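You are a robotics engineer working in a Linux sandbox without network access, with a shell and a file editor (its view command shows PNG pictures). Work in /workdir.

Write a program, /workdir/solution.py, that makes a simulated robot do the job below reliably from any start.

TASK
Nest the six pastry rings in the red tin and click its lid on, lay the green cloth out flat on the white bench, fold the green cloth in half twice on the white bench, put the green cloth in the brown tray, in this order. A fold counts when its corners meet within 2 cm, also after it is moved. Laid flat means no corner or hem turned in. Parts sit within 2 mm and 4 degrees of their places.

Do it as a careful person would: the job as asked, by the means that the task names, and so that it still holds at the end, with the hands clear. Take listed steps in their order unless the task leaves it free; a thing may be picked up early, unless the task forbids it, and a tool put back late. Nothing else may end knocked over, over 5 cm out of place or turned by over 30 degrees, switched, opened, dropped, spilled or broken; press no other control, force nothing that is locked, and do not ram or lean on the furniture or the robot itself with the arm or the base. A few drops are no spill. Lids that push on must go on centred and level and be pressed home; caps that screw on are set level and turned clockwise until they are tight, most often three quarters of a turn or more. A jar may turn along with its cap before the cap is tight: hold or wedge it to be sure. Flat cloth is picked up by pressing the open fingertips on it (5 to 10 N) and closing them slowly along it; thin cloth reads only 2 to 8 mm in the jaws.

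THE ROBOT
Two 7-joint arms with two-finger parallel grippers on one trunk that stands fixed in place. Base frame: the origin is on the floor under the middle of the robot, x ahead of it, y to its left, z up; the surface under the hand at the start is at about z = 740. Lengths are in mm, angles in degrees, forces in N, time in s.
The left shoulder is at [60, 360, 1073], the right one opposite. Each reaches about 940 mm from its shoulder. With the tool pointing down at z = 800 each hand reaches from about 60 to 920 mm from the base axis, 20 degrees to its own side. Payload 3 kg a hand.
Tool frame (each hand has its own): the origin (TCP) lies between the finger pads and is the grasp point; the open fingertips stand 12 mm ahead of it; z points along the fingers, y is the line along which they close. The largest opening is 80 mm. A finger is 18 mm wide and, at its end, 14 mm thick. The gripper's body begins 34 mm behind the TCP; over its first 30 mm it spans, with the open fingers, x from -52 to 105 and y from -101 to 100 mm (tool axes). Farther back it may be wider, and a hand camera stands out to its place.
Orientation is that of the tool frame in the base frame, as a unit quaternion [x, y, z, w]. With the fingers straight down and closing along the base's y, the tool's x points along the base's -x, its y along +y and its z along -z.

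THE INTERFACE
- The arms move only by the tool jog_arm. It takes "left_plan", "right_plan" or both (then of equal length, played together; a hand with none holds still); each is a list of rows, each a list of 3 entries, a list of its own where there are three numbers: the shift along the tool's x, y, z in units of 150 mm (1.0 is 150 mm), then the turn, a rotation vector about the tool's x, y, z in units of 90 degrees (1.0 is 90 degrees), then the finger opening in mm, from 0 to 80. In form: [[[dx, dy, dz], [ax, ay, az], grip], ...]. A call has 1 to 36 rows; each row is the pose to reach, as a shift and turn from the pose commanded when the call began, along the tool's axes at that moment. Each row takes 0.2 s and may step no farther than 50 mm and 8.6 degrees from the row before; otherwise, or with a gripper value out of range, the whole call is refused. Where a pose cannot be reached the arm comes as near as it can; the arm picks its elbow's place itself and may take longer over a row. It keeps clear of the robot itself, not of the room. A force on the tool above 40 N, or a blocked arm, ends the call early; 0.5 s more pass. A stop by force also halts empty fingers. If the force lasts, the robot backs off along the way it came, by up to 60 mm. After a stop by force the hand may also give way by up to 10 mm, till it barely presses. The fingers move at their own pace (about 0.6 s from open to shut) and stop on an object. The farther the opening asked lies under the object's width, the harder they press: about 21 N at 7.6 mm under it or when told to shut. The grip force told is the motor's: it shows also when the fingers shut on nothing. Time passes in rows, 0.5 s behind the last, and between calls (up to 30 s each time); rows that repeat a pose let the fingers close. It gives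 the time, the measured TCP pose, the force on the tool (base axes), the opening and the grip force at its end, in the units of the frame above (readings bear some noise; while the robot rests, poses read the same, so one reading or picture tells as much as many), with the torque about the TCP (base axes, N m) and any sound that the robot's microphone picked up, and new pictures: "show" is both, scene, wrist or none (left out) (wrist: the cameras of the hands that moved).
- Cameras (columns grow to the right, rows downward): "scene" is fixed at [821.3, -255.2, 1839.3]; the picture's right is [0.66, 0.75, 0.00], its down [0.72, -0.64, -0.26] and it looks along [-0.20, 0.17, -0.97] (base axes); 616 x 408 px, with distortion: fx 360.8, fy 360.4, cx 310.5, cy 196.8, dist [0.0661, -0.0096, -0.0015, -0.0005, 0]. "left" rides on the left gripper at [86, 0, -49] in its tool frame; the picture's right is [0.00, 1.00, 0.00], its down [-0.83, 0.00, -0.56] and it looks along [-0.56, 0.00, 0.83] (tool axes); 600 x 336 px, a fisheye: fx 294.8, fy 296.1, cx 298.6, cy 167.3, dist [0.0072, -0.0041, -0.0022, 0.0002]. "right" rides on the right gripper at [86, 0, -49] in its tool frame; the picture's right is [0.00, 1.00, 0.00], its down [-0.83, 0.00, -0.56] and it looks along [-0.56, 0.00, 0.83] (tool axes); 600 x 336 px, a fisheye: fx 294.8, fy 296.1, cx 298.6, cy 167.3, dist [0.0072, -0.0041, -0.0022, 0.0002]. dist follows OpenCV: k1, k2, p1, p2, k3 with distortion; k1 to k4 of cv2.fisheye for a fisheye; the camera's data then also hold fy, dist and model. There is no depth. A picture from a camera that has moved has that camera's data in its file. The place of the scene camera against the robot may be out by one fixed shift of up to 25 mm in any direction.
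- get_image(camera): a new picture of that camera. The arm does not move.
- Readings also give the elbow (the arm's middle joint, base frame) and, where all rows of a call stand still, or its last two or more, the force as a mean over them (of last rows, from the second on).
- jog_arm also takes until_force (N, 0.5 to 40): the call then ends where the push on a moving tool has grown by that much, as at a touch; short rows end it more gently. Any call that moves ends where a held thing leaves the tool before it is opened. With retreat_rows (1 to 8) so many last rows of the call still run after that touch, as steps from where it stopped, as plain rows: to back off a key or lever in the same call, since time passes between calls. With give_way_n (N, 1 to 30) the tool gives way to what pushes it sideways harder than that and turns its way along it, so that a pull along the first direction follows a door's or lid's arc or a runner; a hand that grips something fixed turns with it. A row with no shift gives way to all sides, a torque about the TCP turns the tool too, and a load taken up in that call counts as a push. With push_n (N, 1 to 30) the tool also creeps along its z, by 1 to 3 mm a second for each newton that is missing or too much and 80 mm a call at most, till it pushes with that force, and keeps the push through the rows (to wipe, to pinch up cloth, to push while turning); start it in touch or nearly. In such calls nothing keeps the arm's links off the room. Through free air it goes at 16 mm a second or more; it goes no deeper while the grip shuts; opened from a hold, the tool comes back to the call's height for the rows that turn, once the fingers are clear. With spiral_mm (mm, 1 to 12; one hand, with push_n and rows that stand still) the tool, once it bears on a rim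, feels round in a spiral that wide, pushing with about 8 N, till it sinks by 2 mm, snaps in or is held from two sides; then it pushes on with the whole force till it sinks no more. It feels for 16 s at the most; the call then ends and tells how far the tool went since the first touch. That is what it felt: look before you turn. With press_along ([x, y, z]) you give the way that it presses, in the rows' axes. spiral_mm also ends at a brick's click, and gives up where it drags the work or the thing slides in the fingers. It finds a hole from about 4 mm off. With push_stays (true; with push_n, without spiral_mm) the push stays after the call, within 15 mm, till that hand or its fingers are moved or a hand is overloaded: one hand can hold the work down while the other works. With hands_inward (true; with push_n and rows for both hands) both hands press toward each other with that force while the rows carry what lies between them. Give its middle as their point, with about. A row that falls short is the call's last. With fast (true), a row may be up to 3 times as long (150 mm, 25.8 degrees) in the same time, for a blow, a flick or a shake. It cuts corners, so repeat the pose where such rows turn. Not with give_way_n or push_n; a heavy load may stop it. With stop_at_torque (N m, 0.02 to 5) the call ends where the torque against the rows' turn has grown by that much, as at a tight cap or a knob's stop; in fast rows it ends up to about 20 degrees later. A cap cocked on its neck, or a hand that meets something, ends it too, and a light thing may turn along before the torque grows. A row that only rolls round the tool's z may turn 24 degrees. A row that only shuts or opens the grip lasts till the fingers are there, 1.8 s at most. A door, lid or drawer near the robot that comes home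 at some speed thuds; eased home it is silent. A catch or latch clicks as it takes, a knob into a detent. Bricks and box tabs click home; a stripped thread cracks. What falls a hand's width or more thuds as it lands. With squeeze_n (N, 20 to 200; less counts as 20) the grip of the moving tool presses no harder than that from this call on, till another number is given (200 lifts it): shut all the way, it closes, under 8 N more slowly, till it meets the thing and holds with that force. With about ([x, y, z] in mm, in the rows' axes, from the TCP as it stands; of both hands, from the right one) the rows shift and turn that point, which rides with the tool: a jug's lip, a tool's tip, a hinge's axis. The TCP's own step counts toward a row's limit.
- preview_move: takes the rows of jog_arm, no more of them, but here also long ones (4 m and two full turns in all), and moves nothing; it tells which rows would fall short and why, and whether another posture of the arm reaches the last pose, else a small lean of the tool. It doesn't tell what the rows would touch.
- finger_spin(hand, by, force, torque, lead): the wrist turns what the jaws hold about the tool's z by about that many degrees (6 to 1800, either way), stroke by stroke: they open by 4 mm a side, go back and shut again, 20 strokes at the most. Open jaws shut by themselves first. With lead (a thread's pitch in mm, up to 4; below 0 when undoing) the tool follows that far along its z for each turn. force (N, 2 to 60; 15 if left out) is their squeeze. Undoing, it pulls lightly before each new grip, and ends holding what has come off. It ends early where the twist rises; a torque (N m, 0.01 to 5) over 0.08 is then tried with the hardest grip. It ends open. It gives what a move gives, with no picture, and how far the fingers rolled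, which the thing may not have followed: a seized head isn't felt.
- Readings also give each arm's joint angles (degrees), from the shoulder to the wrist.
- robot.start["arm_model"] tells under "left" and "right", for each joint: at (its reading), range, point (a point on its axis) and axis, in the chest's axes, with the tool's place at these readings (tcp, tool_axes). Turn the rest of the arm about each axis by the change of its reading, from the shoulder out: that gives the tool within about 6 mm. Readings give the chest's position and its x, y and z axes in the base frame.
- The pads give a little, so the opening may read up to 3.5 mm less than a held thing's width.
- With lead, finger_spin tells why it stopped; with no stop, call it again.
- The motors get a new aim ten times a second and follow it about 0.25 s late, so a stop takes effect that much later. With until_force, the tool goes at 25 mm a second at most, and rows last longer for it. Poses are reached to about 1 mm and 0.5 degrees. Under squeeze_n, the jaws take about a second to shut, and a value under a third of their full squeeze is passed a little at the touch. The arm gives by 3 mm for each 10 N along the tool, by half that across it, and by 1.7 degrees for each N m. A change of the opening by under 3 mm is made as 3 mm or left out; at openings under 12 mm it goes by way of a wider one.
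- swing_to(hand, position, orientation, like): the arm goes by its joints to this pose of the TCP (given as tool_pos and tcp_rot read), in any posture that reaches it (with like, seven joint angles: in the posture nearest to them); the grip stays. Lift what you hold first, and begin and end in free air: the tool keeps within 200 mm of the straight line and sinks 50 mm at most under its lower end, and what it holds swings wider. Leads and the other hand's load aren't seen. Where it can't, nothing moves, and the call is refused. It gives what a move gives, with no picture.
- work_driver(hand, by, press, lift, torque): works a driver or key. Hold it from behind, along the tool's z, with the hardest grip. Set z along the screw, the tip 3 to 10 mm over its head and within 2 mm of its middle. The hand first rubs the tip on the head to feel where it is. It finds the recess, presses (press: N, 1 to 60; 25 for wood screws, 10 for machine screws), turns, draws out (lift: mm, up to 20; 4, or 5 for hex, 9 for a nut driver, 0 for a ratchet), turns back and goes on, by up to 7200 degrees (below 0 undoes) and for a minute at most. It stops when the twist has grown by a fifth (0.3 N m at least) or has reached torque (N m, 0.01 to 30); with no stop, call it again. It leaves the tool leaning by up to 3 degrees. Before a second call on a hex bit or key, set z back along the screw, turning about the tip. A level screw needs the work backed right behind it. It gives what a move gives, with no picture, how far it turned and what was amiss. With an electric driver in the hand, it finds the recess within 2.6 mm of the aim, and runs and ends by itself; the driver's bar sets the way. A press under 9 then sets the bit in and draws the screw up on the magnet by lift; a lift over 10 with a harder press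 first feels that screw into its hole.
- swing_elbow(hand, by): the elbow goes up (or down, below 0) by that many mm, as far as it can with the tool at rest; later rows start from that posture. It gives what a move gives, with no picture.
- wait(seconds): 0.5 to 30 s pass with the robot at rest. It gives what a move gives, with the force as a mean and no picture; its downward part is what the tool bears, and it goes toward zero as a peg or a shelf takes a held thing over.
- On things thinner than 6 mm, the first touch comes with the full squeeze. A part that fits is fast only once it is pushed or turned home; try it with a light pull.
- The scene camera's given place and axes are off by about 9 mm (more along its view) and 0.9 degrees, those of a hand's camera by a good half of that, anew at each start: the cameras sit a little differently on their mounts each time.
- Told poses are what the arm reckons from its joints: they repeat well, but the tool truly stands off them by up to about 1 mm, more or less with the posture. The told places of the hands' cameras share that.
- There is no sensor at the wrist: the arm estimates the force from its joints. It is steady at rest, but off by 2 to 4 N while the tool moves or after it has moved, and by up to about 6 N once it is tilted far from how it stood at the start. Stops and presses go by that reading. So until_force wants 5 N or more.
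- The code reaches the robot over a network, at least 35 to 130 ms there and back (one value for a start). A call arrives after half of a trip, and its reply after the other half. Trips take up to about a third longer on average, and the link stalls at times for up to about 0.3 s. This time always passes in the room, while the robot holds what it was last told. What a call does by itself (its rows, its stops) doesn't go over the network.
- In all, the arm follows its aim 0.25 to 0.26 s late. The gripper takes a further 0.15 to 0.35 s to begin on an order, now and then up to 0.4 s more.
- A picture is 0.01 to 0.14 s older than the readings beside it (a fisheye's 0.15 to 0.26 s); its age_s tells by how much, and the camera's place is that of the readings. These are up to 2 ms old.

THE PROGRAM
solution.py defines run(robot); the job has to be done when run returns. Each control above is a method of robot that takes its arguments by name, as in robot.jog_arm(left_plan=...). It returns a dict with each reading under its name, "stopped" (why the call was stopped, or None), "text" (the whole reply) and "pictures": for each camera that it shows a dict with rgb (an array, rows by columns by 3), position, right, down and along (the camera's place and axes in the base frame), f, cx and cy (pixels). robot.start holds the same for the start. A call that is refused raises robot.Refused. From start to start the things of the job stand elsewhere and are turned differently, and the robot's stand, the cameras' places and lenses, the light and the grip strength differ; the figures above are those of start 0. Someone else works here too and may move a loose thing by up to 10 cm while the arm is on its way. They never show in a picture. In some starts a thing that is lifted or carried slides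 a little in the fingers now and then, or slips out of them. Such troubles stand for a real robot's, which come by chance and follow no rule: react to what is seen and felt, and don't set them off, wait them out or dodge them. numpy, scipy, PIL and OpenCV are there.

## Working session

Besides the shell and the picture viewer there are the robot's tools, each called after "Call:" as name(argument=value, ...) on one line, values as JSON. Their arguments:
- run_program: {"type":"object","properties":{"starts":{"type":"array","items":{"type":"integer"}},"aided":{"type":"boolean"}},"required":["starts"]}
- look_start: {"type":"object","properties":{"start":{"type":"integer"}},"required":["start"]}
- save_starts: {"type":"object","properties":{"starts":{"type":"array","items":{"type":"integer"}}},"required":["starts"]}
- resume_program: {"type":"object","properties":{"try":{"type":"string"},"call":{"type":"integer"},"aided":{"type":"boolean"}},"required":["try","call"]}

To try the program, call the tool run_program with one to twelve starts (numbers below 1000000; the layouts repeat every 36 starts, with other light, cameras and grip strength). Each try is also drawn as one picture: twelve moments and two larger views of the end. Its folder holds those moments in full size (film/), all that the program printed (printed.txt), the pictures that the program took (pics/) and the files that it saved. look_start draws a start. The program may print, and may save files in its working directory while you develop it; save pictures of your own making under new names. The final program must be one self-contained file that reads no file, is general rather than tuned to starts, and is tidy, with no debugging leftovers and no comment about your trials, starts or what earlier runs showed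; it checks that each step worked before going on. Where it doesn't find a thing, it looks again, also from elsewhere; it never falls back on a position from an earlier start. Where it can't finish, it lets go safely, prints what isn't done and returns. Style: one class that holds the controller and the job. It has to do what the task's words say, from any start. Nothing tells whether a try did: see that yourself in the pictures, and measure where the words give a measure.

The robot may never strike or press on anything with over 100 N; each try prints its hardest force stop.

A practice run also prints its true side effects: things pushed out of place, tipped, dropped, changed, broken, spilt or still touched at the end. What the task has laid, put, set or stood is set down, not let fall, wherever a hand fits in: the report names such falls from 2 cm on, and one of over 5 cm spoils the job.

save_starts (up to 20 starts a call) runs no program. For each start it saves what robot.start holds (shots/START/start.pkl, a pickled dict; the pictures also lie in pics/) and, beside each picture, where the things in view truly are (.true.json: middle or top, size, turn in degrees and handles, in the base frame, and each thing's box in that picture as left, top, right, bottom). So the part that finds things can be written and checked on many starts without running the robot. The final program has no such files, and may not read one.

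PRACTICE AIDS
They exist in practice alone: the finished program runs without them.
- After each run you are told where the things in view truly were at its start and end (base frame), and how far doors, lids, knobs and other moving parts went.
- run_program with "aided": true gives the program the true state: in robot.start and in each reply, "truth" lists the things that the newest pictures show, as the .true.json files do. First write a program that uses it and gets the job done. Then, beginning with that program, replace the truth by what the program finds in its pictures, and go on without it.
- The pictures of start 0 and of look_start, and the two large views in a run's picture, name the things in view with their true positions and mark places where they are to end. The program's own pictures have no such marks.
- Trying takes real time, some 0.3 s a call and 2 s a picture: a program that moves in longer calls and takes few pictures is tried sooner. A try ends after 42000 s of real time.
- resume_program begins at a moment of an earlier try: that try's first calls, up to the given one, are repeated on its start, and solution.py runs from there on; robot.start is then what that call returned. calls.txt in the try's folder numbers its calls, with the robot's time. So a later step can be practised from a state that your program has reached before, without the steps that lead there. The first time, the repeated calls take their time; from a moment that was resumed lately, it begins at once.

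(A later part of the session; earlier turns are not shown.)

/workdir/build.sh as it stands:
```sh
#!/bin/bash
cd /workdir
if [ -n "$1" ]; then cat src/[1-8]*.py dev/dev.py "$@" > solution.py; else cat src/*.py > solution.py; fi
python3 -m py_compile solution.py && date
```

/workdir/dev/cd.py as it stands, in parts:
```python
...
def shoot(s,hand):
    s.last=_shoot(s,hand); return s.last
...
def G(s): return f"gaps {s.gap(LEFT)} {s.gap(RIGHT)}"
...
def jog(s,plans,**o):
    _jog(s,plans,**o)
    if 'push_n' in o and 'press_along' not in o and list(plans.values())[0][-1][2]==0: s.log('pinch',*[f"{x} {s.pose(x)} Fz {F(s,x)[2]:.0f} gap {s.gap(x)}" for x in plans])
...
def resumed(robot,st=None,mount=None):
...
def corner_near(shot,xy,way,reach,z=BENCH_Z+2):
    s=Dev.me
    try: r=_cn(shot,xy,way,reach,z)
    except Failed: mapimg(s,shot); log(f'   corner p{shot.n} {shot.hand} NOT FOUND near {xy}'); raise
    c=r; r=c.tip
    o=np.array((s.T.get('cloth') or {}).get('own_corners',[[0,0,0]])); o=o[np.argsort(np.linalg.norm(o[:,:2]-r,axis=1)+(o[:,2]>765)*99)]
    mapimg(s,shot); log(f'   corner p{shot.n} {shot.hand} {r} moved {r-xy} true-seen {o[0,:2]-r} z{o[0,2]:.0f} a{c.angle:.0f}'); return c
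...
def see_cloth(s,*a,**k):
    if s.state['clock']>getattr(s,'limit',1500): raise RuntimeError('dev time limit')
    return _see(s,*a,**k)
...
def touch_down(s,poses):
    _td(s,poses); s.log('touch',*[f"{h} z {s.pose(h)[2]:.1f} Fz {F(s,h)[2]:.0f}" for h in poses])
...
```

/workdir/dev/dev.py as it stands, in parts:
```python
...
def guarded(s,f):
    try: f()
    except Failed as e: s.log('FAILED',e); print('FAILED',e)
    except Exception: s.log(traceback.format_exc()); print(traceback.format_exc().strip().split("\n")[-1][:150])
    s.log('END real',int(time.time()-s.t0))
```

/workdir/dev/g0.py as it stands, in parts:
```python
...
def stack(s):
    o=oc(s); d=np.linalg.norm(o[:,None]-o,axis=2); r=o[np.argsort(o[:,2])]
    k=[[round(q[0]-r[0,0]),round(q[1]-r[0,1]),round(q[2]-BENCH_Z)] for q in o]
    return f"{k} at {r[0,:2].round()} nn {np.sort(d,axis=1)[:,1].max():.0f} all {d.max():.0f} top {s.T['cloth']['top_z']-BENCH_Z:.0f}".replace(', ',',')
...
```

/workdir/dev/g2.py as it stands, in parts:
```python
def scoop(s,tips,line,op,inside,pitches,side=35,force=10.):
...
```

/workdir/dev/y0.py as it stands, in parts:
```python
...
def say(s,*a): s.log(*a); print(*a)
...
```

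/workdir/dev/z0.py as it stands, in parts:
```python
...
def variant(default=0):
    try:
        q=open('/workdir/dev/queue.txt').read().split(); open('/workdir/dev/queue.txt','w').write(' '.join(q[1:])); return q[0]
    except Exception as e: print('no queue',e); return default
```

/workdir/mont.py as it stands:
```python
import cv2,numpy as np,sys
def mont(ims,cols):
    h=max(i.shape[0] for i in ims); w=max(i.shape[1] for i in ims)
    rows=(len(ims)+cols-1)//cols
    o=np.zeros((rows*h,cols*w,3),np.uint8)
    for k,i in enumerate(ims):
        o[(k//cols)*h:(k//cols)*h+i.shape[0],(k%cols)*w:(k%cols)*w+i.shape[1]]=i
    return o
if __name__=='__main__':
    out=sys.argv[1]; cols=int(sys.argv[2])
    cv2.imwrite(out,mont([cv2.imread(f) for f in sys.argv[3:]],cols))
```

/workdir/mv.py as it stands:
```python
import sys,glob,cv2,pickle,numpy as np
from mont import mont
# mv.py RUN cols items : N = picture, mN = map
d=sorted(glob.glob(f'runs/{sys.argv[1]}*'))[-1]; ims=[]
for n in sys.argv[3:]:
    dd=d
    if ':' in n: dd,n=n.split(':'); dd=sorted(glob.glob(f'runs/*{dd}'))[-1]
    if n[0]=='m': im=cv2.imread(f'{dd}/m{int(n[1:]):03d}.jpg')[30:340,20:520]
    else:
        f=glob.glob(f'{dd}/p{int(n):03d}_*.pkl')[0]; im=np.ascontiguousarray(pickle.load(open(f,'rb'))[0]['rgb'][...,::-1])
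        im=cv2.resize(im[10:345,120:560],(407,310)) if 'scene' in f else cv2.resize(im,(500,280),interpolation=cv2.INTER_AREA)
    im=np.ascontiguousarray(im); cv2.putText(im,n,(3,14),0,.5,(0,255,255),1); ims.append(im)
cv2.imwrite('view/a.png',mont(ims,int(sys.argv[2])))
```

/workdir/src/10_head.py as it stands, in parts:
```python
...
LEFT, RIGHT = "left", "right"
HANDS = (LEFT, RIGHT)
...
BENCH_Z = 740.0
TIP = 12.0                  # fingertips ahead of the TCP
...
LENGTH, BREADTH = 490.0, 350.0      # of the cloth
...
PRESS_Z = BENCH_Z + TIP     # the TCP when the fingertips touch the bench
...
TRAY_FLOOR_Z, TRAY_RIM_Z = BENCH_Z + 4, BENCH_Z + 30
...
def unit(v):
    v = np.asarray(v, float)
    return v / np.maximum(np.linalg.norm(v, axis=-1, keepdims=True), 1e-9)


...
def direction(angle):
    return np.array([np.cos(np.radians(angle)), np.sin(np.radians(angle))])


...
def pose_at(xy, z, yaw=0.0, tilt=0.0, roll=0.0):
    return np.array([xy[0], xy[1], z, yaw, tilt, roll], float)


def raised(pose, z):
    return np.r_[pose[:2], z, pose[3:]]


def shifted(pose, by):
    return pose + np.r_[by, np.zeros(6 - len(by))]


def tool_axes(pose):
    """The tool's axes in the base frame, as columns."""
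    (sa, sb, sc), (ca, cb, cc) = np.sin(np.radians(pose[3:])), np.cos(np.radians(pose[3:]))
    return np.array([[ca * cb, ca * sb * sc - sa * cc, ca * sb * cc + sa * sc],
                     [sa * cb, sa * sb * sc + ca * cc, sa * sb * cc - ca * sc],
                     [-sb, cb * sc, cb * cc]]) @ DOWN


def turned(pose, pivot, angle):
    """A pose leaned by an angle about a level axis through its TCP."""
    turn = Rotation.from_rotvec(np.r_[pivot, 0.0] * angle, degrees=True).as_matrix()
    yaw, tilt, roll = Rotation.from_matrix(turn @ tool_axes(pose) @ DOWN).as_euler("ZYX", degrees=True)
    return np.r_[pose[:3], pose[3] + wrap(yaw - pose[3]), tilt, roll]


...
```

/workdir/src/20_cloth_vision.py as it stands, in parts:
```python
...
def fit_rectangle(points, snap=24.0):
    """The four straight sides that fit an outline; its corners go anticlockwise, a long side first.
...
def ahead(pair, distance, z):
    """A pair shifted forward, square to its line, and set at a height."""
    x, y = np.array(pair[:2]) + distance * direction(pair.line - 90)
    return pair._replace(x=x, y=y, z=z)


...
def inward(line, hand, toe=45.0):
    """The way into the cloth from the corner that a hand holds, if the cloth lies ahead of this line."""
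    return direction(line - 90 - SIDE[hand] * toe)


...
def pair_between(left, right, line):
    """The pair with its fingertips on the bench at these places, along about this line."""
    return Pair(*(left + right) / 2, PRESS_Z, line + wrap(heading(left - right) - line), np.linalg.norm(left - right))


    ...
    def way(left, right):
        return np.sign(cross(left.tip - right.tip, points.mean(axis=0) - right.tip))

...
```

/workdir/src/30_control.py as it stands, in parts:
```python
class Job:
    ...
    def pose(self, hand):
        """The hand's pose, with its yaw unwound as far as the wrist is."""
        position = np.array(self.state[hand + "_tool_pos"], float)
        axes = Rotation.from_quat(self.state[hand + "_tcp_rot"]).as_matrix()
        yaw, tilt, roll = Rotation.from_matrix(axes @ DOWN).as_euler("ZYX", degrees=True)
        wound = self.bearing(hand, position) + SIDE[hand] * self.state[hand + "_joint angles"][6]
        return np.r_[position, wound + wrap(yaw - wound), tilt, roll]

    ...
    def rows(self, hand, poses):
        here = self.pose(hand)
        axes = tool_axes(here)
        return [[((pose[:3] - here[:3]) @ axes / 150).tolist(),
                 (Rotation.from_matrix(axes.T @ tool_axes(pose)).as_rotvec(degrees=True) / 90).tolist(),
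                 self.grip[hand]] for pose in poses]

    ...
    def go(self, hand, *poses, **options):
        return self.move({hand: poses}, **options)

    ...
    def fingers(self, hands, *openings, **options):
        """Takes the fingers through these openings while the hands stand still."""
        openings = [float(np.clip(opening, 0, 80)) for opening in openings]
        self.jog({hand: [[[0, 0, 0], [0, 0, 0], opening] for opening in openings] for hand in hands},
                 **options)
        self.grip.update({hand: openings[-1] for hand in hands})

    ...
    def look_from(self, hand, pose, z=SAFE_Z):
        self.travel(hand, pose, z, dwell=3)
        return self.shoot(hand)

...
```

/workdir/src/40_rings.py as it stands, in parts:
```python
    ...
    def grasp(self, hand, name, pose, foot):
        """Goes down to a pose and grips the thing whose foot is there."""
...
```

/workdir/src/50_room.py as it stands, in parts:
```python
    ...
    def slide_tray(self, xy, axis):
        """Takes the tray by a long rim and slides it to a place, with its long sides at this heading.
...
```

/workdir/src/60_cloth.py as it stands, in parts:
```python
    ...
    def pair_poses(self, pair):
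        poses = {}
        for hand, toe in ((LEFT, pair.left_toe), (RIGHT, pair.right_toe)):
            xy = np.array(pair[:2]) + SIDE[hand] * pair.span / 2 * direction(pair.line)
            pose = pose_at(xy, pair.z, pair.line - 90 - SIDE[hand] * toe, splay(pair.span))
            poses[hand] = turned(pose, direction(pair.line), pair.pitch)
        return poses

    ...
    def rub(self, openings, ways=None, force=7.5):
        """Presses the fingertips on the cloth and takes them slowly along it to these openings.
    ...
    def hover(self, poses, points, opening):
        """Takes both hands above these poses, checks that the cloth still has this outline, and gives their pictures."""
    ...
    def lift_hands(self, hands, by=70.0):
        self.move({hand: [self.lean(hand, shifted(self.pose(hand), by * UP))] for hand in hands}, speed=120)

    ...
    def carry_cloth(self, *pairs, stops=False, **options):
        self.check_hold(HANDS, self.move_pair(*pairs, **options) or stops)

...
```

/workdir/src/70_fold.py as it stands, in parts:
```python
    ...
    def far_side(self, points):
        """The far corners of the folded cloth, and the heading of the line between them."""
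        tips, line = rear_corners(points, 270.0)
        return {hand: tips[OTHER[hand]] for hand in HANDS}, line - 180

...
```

View /workdir/view/a.png

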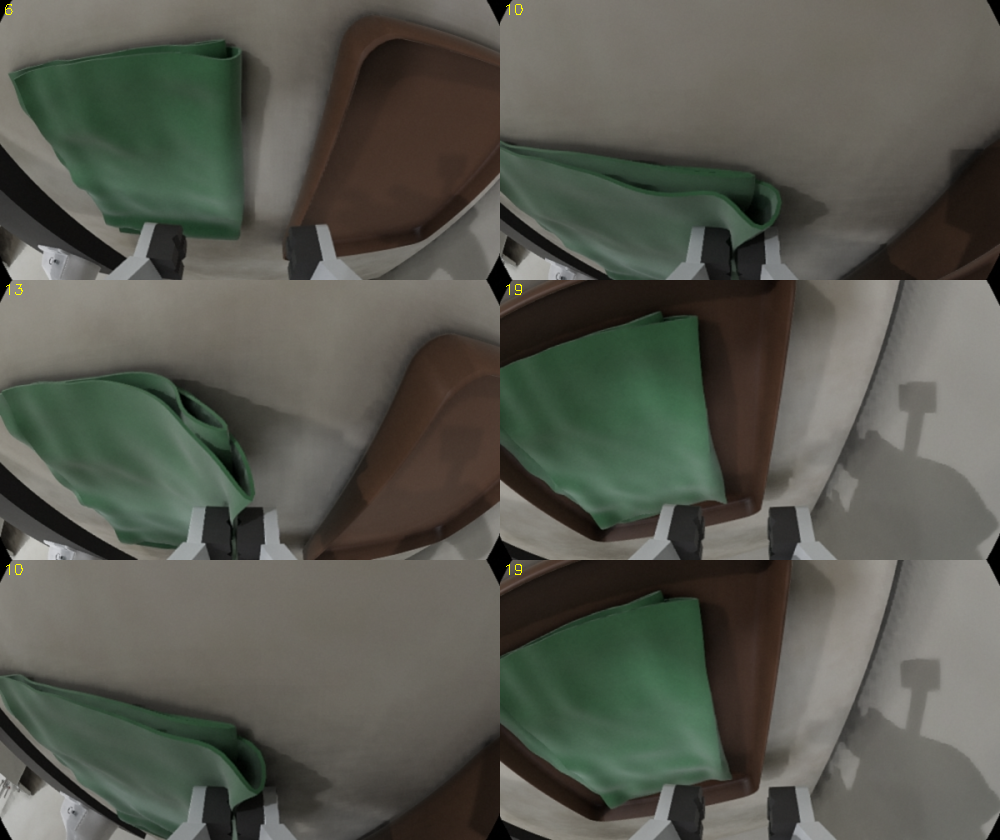

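```bash
cd /workdir && cat > dev/g3.py <<'E'
def prep(s,gap=40):
    pts=s.see_cloth(); tips,line=s.far_side(pts); c=pair_between(tips[LEFT],tips[RIGHT],line)
    s.slide_tray(np.array(ahead(c,125+gap,0)[:2])-[0,15],line); pts=s.see_cloth(); tips,line=s.far_side(pts)
    return pts,tips,line,pair_between(tips[LEFT],tips[RIGHT],line)
def finish(s,grasp,inside,release):
    say(s,'pinched',G(s),stack(s),s.shoot(LEFT).n,s.shoot(RIGHT).n)
    s.carry_cloth(ahead(grasp,8,TRAY_RIM_Z+42),speed=60); say(s,'lift',G(s),stack(s),s.shoot(LEFT).n)
    end=grasp._replace(x=s.tray.middle[0],y=s.tray.middle[1],line=s.tray.axis); end=ahead(end,BREADTH/4-inside+4,0)
    s.carry_cloth(ahead(end,-120,TRAY_RIM_Z+42),speed=70); say(s,'mid',stack(s),s.shoot(LEFT).n)
    s.carry_cloth(ahead(end,-40,TRAY_RIM_Z+25),ahead(end,0,TRAY_RIM_Z-4),speed=70,dwell=2); say(s,'in',stack(s),s.shoot(LEFT).n)
    release(end); s.lift_hands(HANDS)
    say(s,'end',stack(s),s.shoot(LEFT).n)
def square(s,op,outer,force=10.):
    pts,tips,line,c=prep(s); c=c._replace(span=c.span-64); fw=direction(line-90)
    s.hover(s.pair_poses(ahead(c,-outer-op/2,0)),pts,op)
    s.touch_down(s.pair_poses(ahead(c,-outer-op/2,0))); s.rub(dict.fromkeys(HANDS,0.),dict.fromkeys(HANDS,-fw),force)
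    def release(end):
        here={h:s.pose(h) for h in HANDS}; fw=direction(end.line-90); plans={}
        for h in HANDS:
            plans[h]=[]
            for g in (14,22,32,42,52,52):
                r=s.rows(h,[shifted(here[h],fw*(g-8)/2)])[0]; r[2]=float(g); plans[h].append(r)
        s.jog(plans); s.grip=dict.fromkeys(HANDS,52.)
    finish(s,ahead(c,-outer-op+4,0),outer+op-4,release)
def diag(s,op,depth,force=10.):
    pts,tips,line,c=prep(s); c=c._replace(span=c.span-2*depth,left_toe=135.,right_toe=135.)
    s.hover(s.pair_poses(ahead(c,-depth,0)),pts,op)
    s.touch_down(s.pair_poses(ahead(c,-depth,0))); s.rub(dict.fromkeys(HANDS,0.),None,force)
    finish(s,ahead(c,-depth,0),depth,lambda end:s.fingers(HANDS,16,30,44,44))
def d(s): square(s,50.,20.)
def e(s): diag(s,46.,34.)
def run(robot):
    s=resumed(robot,27); k=variant('d'); print(k); guarded(s,lambda:globals()[k](s))
E
echo "d e" > dev/queue.txt; ./build.sh dev/cd.py dev/y0.py dev/z0.py dev/g0.py dev/g3.py
```

```text
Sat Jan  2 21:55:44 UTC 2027
```

Call:
resume_program(try="091_start27", call=486, aided=true)

```text
start 27: the program ran to its end; ended at 956 s after 40 calls; force stops 0; side effects: shift tray was pushed out of place; picture: runs/096_start27/film.png
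truly, at the start (base frame, mm): red tin middle [520.0, 266.0, 750.0], turned -20.0 degrees; purple pastry ring middle [623.0, 287.0, 755.0], turned 5.0 degrees; green pastry ring middle [376.0, 263.0, 755.0], turned -68.0 degrees; yellow pastry ring middle [446.0, 399.0, 755.0], turned -130.0 degrees; orange pastry ring middle [666.0, 416.0, 755.0], turned 42.0 degrees; pink pastry ring middle [537.0, 479.0, 755.0], turned 57.0 degrees; teal pastry ring middle [602.0, 146.0, 755.0], turned 48.0 degrees; red tin lid middle [747.0, 204.0, 764.0], turned -171.0 degrees; green cloth middle [585.0, -75.0, 760.0], its own corners [[497.0, 20.0, 741.0], [618.0, -23.0, 741.0], [642.0, -65.0, 760.0], [501.0, -171.0, 742.0]], 22% lying open; white bench top [660.0, -10.0, 740.0], turned -90.0 degrees; shift tray top [520.0, -410.0, 744.0], turned -90.0 degrees; brown tray middle [520.0, -410.0, 755.0], turned -90.0 degrees
truly, at the end (base frame, mm): red tin middle [523.0, 465.0, 750.0], turned -26.0 degrees; red tin lid middle [523.0, 465.0, 774.0], turned -176.0 degrees; green cloth middle [724.0, 48.0, 753.0], its own corners [[695.0, 173.0, 757.0], [703.0, 156.0, 756.0], [679.0, 181.0, 749.0], [675.0, 177.0, 750.0]], 22% lying open; white bench top [660.0, -10.0, 740.0], turned -90.0 degrees; shift tray top [760.0, 39.0, 744.0], turned -6.0 degrees; brown tray middle [760.0, 39.0, 755.0], turned -6.0 degrees
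d
pinched gaps 9.9 8.8 [[18,4,13],[0,0,1],[-1,-1,3],[2,9,5]] at [426. 204.] nn 19 all 22 top 29 9 10
lift gaps 4.2 8.4 [[34,7,13],[0,0,1],[12,3,4],[15,11,4]] at [430. 204.] nn 21 all 37 top 73 12
mid [[70,15,15],[0,0,1],[48,14,4],[51,21,4]] at [519. 168.] nn 50 all 73 top 79 14
in [[19,-6,17],[-59,-12,25],[0,0,13],[-2,-2,14]] at [678. 180.] nn 59 all 79 top 44 16
end [[16,-8,17],[24,-25,16],[0,0,9],[-4,-4,10]] at [679. 181.] nn 19 all 36 top 44 18
```

Call:
resume_program(try="091_start27", call=486, aided=true)

```text
start 27: the program ran to its end; ended at 952 s after 28 calls; force stops 0; side effects: shift tray was pushed out of place; dough cloth is still touched; picture: runs/097_start27/film.png
truly, at the start (base frame, mm): red tin middle [520.0, 266.0, 750.0], turned -20.0 degrees; purple pastry ring middle [623.0, 287.0, 755.0], turned 5.0 degrees; green pastry ring middle [376.0, 263.0, 755.0], turned -68.0 degrees; yellow pastry ring middle [446.0, 399.0, 755.0], turned -130.0 degrees; orange pastry ring middle [666.0, 416.0, 755.0], turned 42.0 degrees; pink pastry ring middle [537.0, 479.0, 755.0], turned 57.0 degrees; teal pastry ring middle [602.0, 146.0, 755.0], turned 48.0 degrees; red tin lid middle [747.0, 204.0, 764.0], turned -171.0 degrees; green cloth middle [585.0, -75.0, 760.0], its own corners [[497.0, 20.0, 741.0], [618.0, -23.0, 741.0], [642.0, -65.0, 760.0], [501.0, -171.0, 742.0]], 22% lying open; white bench top [660.0, -10.0, 740.0], turned -90.0 degrees; shift tray top [520.0, -410.0, 744.0], turned -90.0 degrees; brown tray middle [520.0, -410.0, 755.0], turned -90.0 degrees
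truly, at the end (base frame, mm): red tin middle [523.0, 465.0, 750.0], turned -26.0 degrees; red tin lid middle [523.0, 465.0, 774.0], turned -176.0 degrees; green cloth middle [512.0, 67.0, 753.0], its own corners [[462.0, 193.0, 753.0], [445.0, 193.0, 741.0], [444.0, 191.0, 744.0], [444.0, 199.0, 746.0]], 24% lying open; white bench top [660.0, -10.0, 740.0], turned -90.0 degrees; shift tray top [757.0, 40.0, 744.0], turned -5.0 degrees; brown tray middle [757.0, 40.0, 755.0], turned -5.0 degrees
e
pinched gaps 0.0 2.2 [[18,2,12],[0,0,1],[-1,-1,3],[2,9,4]] at [445. 204.] nn 19 all 21 top 27 9 10
FAILED the cloth slipped
```

```bash
cd /workdir; tail -12 runs/096_start27/log.txt; tail -6 runs/097_start27/log.txt; python3 mv.py 096 2 9 12 14 16 097_start27:9 097_start27:10
```

```text
[924s p4] slide_tray 
[926s p5] cloth_outline area 44 (412,-44 a103 b3) (581,-54 a91 b4) (601,190 a86 b7) (425,208 a89 b4)
      mid [506.   75.7] ax 86 L [247.7 253. ] B [181.6 169.2] rough 11 blunt 5
      own [[443,205,754],[425,201,741],[425,198,743],[426,208,745]] nn 19 all 23 open 0.25 top 757
[939s p7] touch left z 760.0 Fz 2 right z 759.4 Fz 3
[944s p7] pinch left [536.7 165.6 759.1 -96.1 -12.3   0.4] Fz 11 gap 9.9 right [519.3 -13.5 757.1  84.6 -12.2  -0.6] Fz 12 gap 8.8
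[944s p10] pinched gaps 9.9 8.8 [[18,4,13],[0,0,1],[-1,-1,3],[2,9,5]] at [426. 204.] nn 19 all 22 top 29 9 10
[946s p12] lift gaps 4.2 8.4 [[34,7,13],[0,0,1],[12,3,4],[15,11,4]] at [430. 204.] nn 21 all 37 top 73 12
[949s p14] mid [[70,15,15],[0,0,1],[48,14,4],[51,21,4]] at [519. 168.] nn 50 all 73 top 79 14
[953s p16] in [[19,-6,17],[-59,-12,25],[0,0,13],[-2,-2,14]] at [678. 180.] nn 59 all 79 top 44 16
[956s p18] end [[16,-8,17],[24,-25,16],[0,0,9],[-4,-4,10]] at [679. 181.] nn 19 all 36 top 44 18
[956s p18] END real 169
      own [[443,205,754],[425,201,741],[425,198,743],[426,208,745]] nn 19 all 23 open 0.25 top 757
[941s p7] touch left z 760.0 Fz 4 right z 759.3 Fz 2
[950s p7] pinch left [ 566.9  155.1  759.  -140.3  -11.7    0. ] Fz 10 gap 0.0 right [551.5 -14.5 758.1 129.6 -12.   -0.4] Fz 11 gap 2.2
[950s p10] pinched gaps 0.0 2.2 [[18,2,12],[0,0,1],[-1,-1,3],[2,9,4]] at [445. 204.] nn 19 all 21 top 27 9 10
[952s p10] FAILED the cloth slipped
[952s p10] END real 115
```

View /workdir/view/a.png

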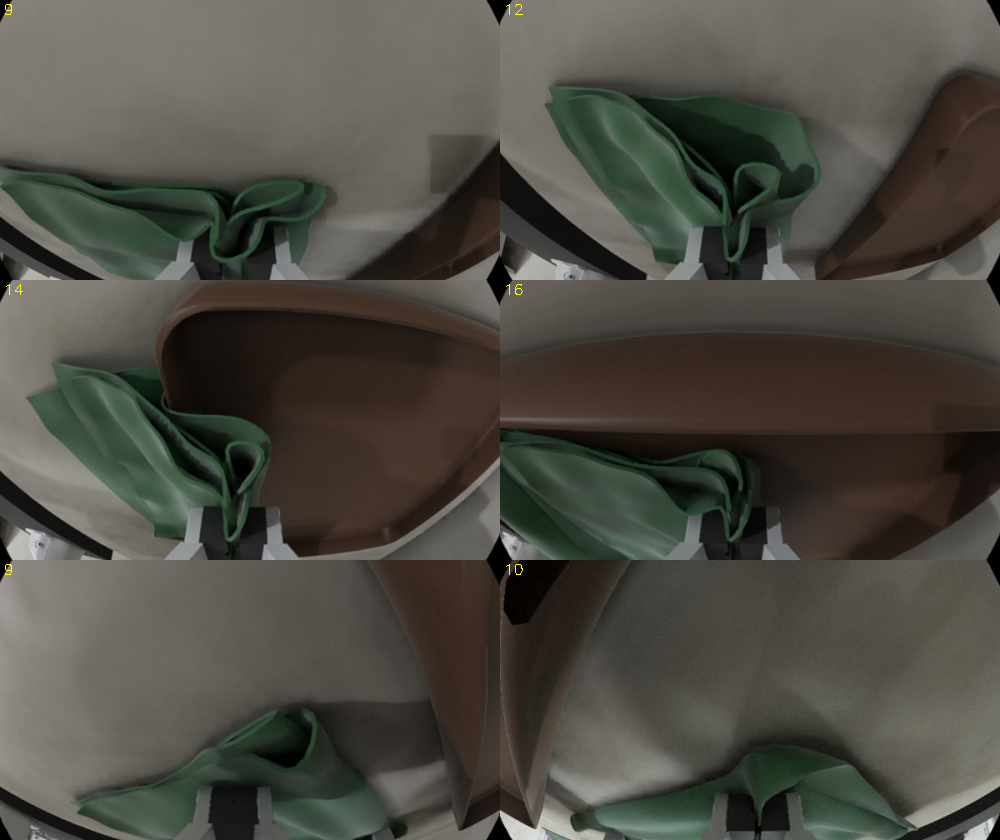

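```bash
cd /workdir
cat > dev/g4.py <<'E'
def scoop1(s,pose,line,op,pitches,force=10.):
    back=-direction(line-90); h=RIGHT
    s.touch_down({h:turned(pose,direction(line),pitches[0])})
    gaps=[op]*3+list(np.linspace(op,0,int(op/4)+2))+[0,0]; pit=np.interp(gaps,[6,op],pitches[::-1])
    here=s.pose(h); out=[]
    for g,b,p in zip(gaps,[op]*4+gaps[3:],pit):
        q=turned(here,direction(line),p-pitches[0])
        pin=lambda q,g: q[:3]+tool_axes(q)@[0,np.sign(tool_axes(q)[:2,1]@back)*max(g,4)/2,TIP]
        q[:3]+=pin(here,op)-pin(q,b); r=s.rows(h,[q])[0]; r[2]=float(g); out.append(r)
    s.jog({h:out},push_n=force); s.grip[h]=0.
def corner_stow(s,height,op=46.,inside=28.,side=30.,pitches=(4.,15.)):
    pts=s.see_cloth(); tips,line=s.far_side(pts); fw,lf=direction(line-90),direction(line)
    mid=fit_rectangle(pts).middle; grip=tips[RIGHT]-(inside-5)*fw+side*lf; way=unit(grip-mid)
    s.slide_tray(mid+way*315/abs(way@lf),line)
    pts=s.see_cloth(); tips,line=s.far_side(pts); fw,lf=direction(line-90),direction(line); mid=fit_rectangle(pts).middle
    P=lambda tip: pose_at(tip+(op/2-inside)*fw+side*lf,PRESS_Z,line)
    s.grip[RIGHT]=op; shot=s.look_from(RIGHT,raised(P(tips[RIGHT]),840))
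    with suppress(Failed): tips[RIGHT]=corner_near(shot,tips[RIGHT],inward(line,RIGHT,135),25,BENCH_Z+8).tip
    scoop1(s,P(tips[RIGHT]),line,op,pitches)
    say(s,'scoop',G(s),stack(s),s.shoot(RIGHT).n)
    here=s.pose(RIGHT); shift=s.tray.middle-mid+8*way
    at=lambda k,z: pose_at(here[:2]+k*shift,PRESS_Z+z,line)
    s.go(RIGHT,at(.02,height),speed=60); say(s,'lift',G(s),stack(s))
    s.grip[LEFT]=80.
    for k,z in ((.3,height),(.55,height),(.8,height-8),(1,14)):
        s.go(RIGHT,at(k,z),speed=70); say(s,k,G(s),stack(s))
    s.fingers([RIGHT],14,26,26); s.go(RIGHT,shifted(s.pose(RIGHT),np.r_[10*fw,8]),speed=40); s.lift_hands([RIGHT])
    say(s,'end',stack(s)); s.cloth=s.tray.middle; s.see_cloth(300)
def f(s): corner_stow(s,48.)
def g(s): corner_stow(s,80.)
def run(robot):
    s=resumed(robot,27); k=variant('f'); print(k); guarded(s,lambda:globals()[k](s))
E
echo "f g" > dev/queue.txt; ./build.sh dev/cd.py dev/y0.py dev/z0.py dev/g0.py dev/g4.py
```

```text
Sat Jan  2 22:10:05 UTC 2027
```

Call:
resume_program(try="091_start27", call=486, aided=true)

```text
start 27: the program ran to its end; ended at 962 s after 39 calls; force stops 0; side effects: shift tray was pushed out of place; picture: runs/098_start27/film.png
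truly, at the start (base frame, mm): red tin middle [520.0, 266.0, 750.0], turned -20.0 degrees; purple pastry ring middle [623.0, 287.0, 755.0], turned 5.0 degrees; green pastry ring middle [376.0, 263.0, 755.0], turned -68.0 degrees; yellow pastry ring middle [446.0, 399.0, 755.0], turned -130.0 degrees; orange pastry ring middle [666.0, 416.0, 755.0], turned 42.0 degrees; pink pastry ring middle [537.0, 479.0, 755.0], turned 57.0 degrees; teal pastry ring middle [602.0, 146.0, 755.0], turned 48.0 degrees; red tin lid middle [747.0, 204.0, 764.0], turned -171.0 degrees; green cloth middle [585.0, -75.0, 760.0], its own corners [[497.0, 20.0, 741.0], [618.0, -23.0, 741.0], [642.0, -65.0, 760.0], [501.0, -171.0, 742.0]], 22% lying open; white bench top [660.0, -10.0, 740.0], turned -90.0 degrees; shift tray top [520.0, -410.0, 744.0], turned -90.0 degrees; brown tray middle [520.0, -410.0, 755.0], turned -90.0 degrees
truly, at the end (base frame, mm): red tin middle [523.0, 465.0, 750.0], turned -26.0 degrees; red tin lid middle [523.0, 465.0, 774.0], turned -176.0 degrees; green cloth middle [690.0, -257.0, 747.0], its own corners [[633.0, -132.0, 758.0], [617.0, -129.0, 745.0], [617.0, -132.0, 749.0], [616.0, -125.0, 751.0]], 26% lying open; white bench top [660.0, -10.0, 740.0], turned -90.0 degrees; shift tray top [696.0, -258.0, 744.0], turned -5.0 degrees; brown tray middle [696.0, -258.0, 755.0], turned -5.0 degrees
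f
scoop gaps 80.1 7.7 [[18,3,13],[0,0,1],[0,-2,3],[0,7,5]] at [426. 203.] nn 20 all 22 top 19 8
lift gaps 80.1 7.3 [[18,2,13],[0,0,1],[0,-3,4],[1,7,5]] at [431. 195.] nn 19 all 22 top 59
0.3 gaps 80.1 7.3 [[17,1,13],[0,0,1],[0,-3,4],[0,7,5]] at [490. 100.] nn 20 all 21 top 63
0.55 gaps 80.1 7.3 [[17,2,13],[0,0,1],[0,-3,3],[0,7,5]] at [528.  13.] nn 19 all 21 top 63
0.8 gaps 80.1 7.3 [[19,-11,55],[0,0,39],[0,-4,44],[1,1,48]] at [592. -75.] nn 23 all 27 top 55
1 gaps 80.1 7.3 [[15,-2,17],[0,0,5],[0,-2,9],[-1,5,11]] at [ 617. -130.] nn 17 all 19 top 30
end [[16,-3,18],[0,0,5],[0,-3,9],[-1,4,11]] at [ 617. -129.] nn 18 all 21 top 24
```

Call:
resume_program(try="091_start27", call=486, aided=true)

```text
start 27: the program ran to its end; ended at 963 s after 39 calls; force stops 0; side effects: shift tray was pushed out of place; picture: runs/099_start27/film.png
truly, at the start (base frame, mm): red tin middle [520.0, 266.0, 750.0], turned -20.0 degrees; purple pastry ring middle [623.0, 287.0, 755.0], turned 5.0 degrees; green pastry ring middle [376.0, 263.0, 755.0], turned -68.0 degrees; yellow pastry ring middle [446.0, 399.0, 755.0], turned -130.0 degrees; orange pastry ring middle [666.0, 416.0, 755.0], turned 42.0 degrees; pink pastry ring middle [537.0, 479.0, 755.0], turned 57.0 degrees; teal pastry ring middle [602.0, 146.0, 755.0], turned 48.0 degrees; red tin lid middle [747.0, 204.0, 764.0], turned -171.0 degrees; green cloth middle [585.0, -75.0, 760.0], its own corners [[497.0, 20.0, 741.0], [618.0, -23.0, 741.0], [642.0, -65.0, 760.0], [501.0, -171.0, 742.0]], 22% lying open; white bench top [660.0, -10.0, 740.0], turned -90.0 degrees; shift tray top [520.0, -410.0, 744.0], turned -90.0 degrees; brown tray middle [520.0, -410.0, 755.0], turned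 -90.0 degrees
truly, at the end (base frame, mm): red tin middle [523.0, 465.0, 750.0], turned -26.0 degrees; red tin lid middle [523.0, 465.0, 774.0], turned -176.0 degrees; green cloth middle [691.0, -256.0, 748.0], its own corners [[631.0, -132.0, 757.0], [616.0, -130.0, 745.0], [614.0, -132.0, 748.0], [614.0, -125.0, 751.0]], 26% lying open; white bench top [660.0, -10.0, 740.0], turned -90.0 degrees; shift tray top [696.0, -255.0, 744.0], turned -5.0 degrees; brown tray middle [696.0, -255.0, 755.0], turned -5.0 degrees
g
scoop gaps 80.1 8.8 [[18,3,13],[0,0,1],[0,-3,3],[1,7,5]] at [425. 203.] nn 19 all 22 top 20 8
lift gaps 80.1 7.0 [[18,3,13],[0,0,1],[1,-3,4],[1,7,5]] at [436. 177.] nn 19 all 22 top 93
0.3 gaps 80.1 7.0 [[18,3,13],[0,0,1],[0,-3,4],[1,7,5]] at [498.  82.] nn 19 all 22 top 97
0.55 gaps 80.1 7.0 [[17,3,13],[0,0,1],[0,-2,4],[0,8,6]] at [532.   4.] nn 19 all 21 top 97
0.8 gaps 80.1 7.0 [[14,-5,32],[0,0,18],[-2,0,19],[-1,1,31]] at [592. -90.] nn 16 all 21 top 88
1 gaps 80.1 7.5 [[14,-2,17],[0,0,5],[-2,-3,8],[-2,5,11]] at [ 616. -130.] nn 18 all 19 top 31
end [[15,-2,17],[0,0,5],[-2,-2,8],[-2,5,11]] at [ 616. -130.] nn 19 all 19 top 24
```

```bash
cd /workdir
tail -8 runs/099_start27/log.txt; ls runs/099_start27/*.pkl | tr '\n' ' '; python3 mv.py 099 3 8 10 11 12 13 14 15 16 17
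```

```text
[950s p11] 0.55 gaps 80.1 7.0 [[17,3,13],[0,0,1],[0,-2,4],[0,8,6]] at [532.   4.] nn 19 all 21 top 97
[953s p12] 0.8 gaps 80.1 7.0 [[14,-5,32],[0,0,18],[-2,0,19],[-1,1,31]] at [592. -90.] nn 16 all 21 top 88
[955s p13] 1 gaps 80.1 7.5 [[14,-2,17],[0,0,5],[-2,-3,8],[-2,5,11]] at [ 616. -130.] nn 18 all 19 top 31
[959s p14] end [[15,-2,17],[0,0,5],[-2,-2,8],[-2,5,11]] at [ 616. -130.] nn 19 all 19 top 24
[962s p15] cloth_outline area 47 (592,-379 a91 b4) (772,-395 a85 b2) (797,-145 a86 b5) (613,-120 a88 b4)
      mid [ 693.5 -259.5] ax 85 L [251.8 260.1] B [185.4 179.9] rough 4 blunt 4
      own [[631,-132,757],[616,-130,745],[614,-132,748],[614,-125,751]] nn 19 all 19 open 0.26 top 764
[962s p15] END real 122
runs/099_start27/p001_scene.pkl runs/099_start27/p002_right.pkl runs/099_start27/p003_right.pkl runs/099_start27/p004_right.pkl runs/099_start27/p005_right.pkl runs/099_start27/p006_right.pkl runs/099_start27/p007_scene.pkl runs/099_start27/p008_right.pkl runs/099_start27/p009_scene.pkl runs/099_start27/p010_scene.pkl runs/099_start27/p011_scene.pkl runs/099_start27/p012_scene.pkl runs/099_start27/p013_scene.pkl runs/099_start27/p014_scene.pkl runs/099_start27/p015_right.pkl Traceback (most recent call last):
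  File "/workdir/mv.py", line 10, in <module>
    f=glob.glob(f'{dd}/p{int(n):03d}_*.pkl')[0]; im=np.ascontiguousarray(pickle.load(open(f,'rb'))[0]['rgb'][...,::-1])
      ~~~~~~~~~~~~~~~~~~~~~~~~~~~~~~~~~~~~~~^^^
IndexError: list index out of range
```

View /workdir/view/a.png

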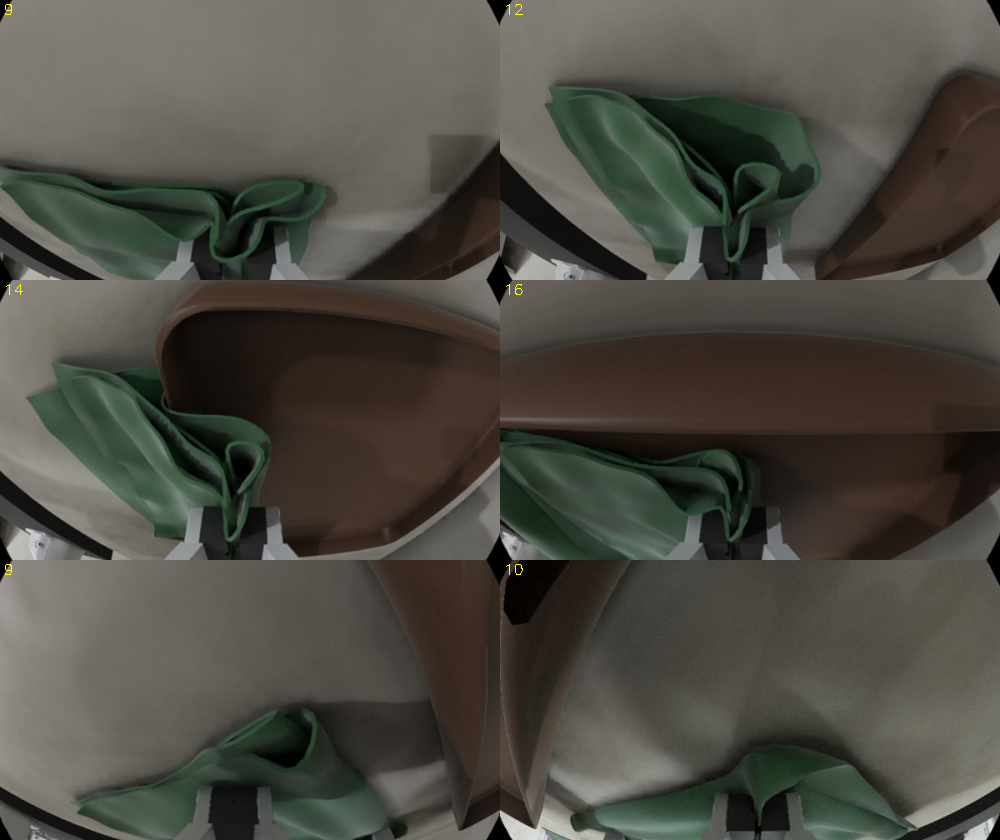

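```bash
cd /workdir && python3 mv.py 099 2 6 8 12 15
```

```text
(no output)
```

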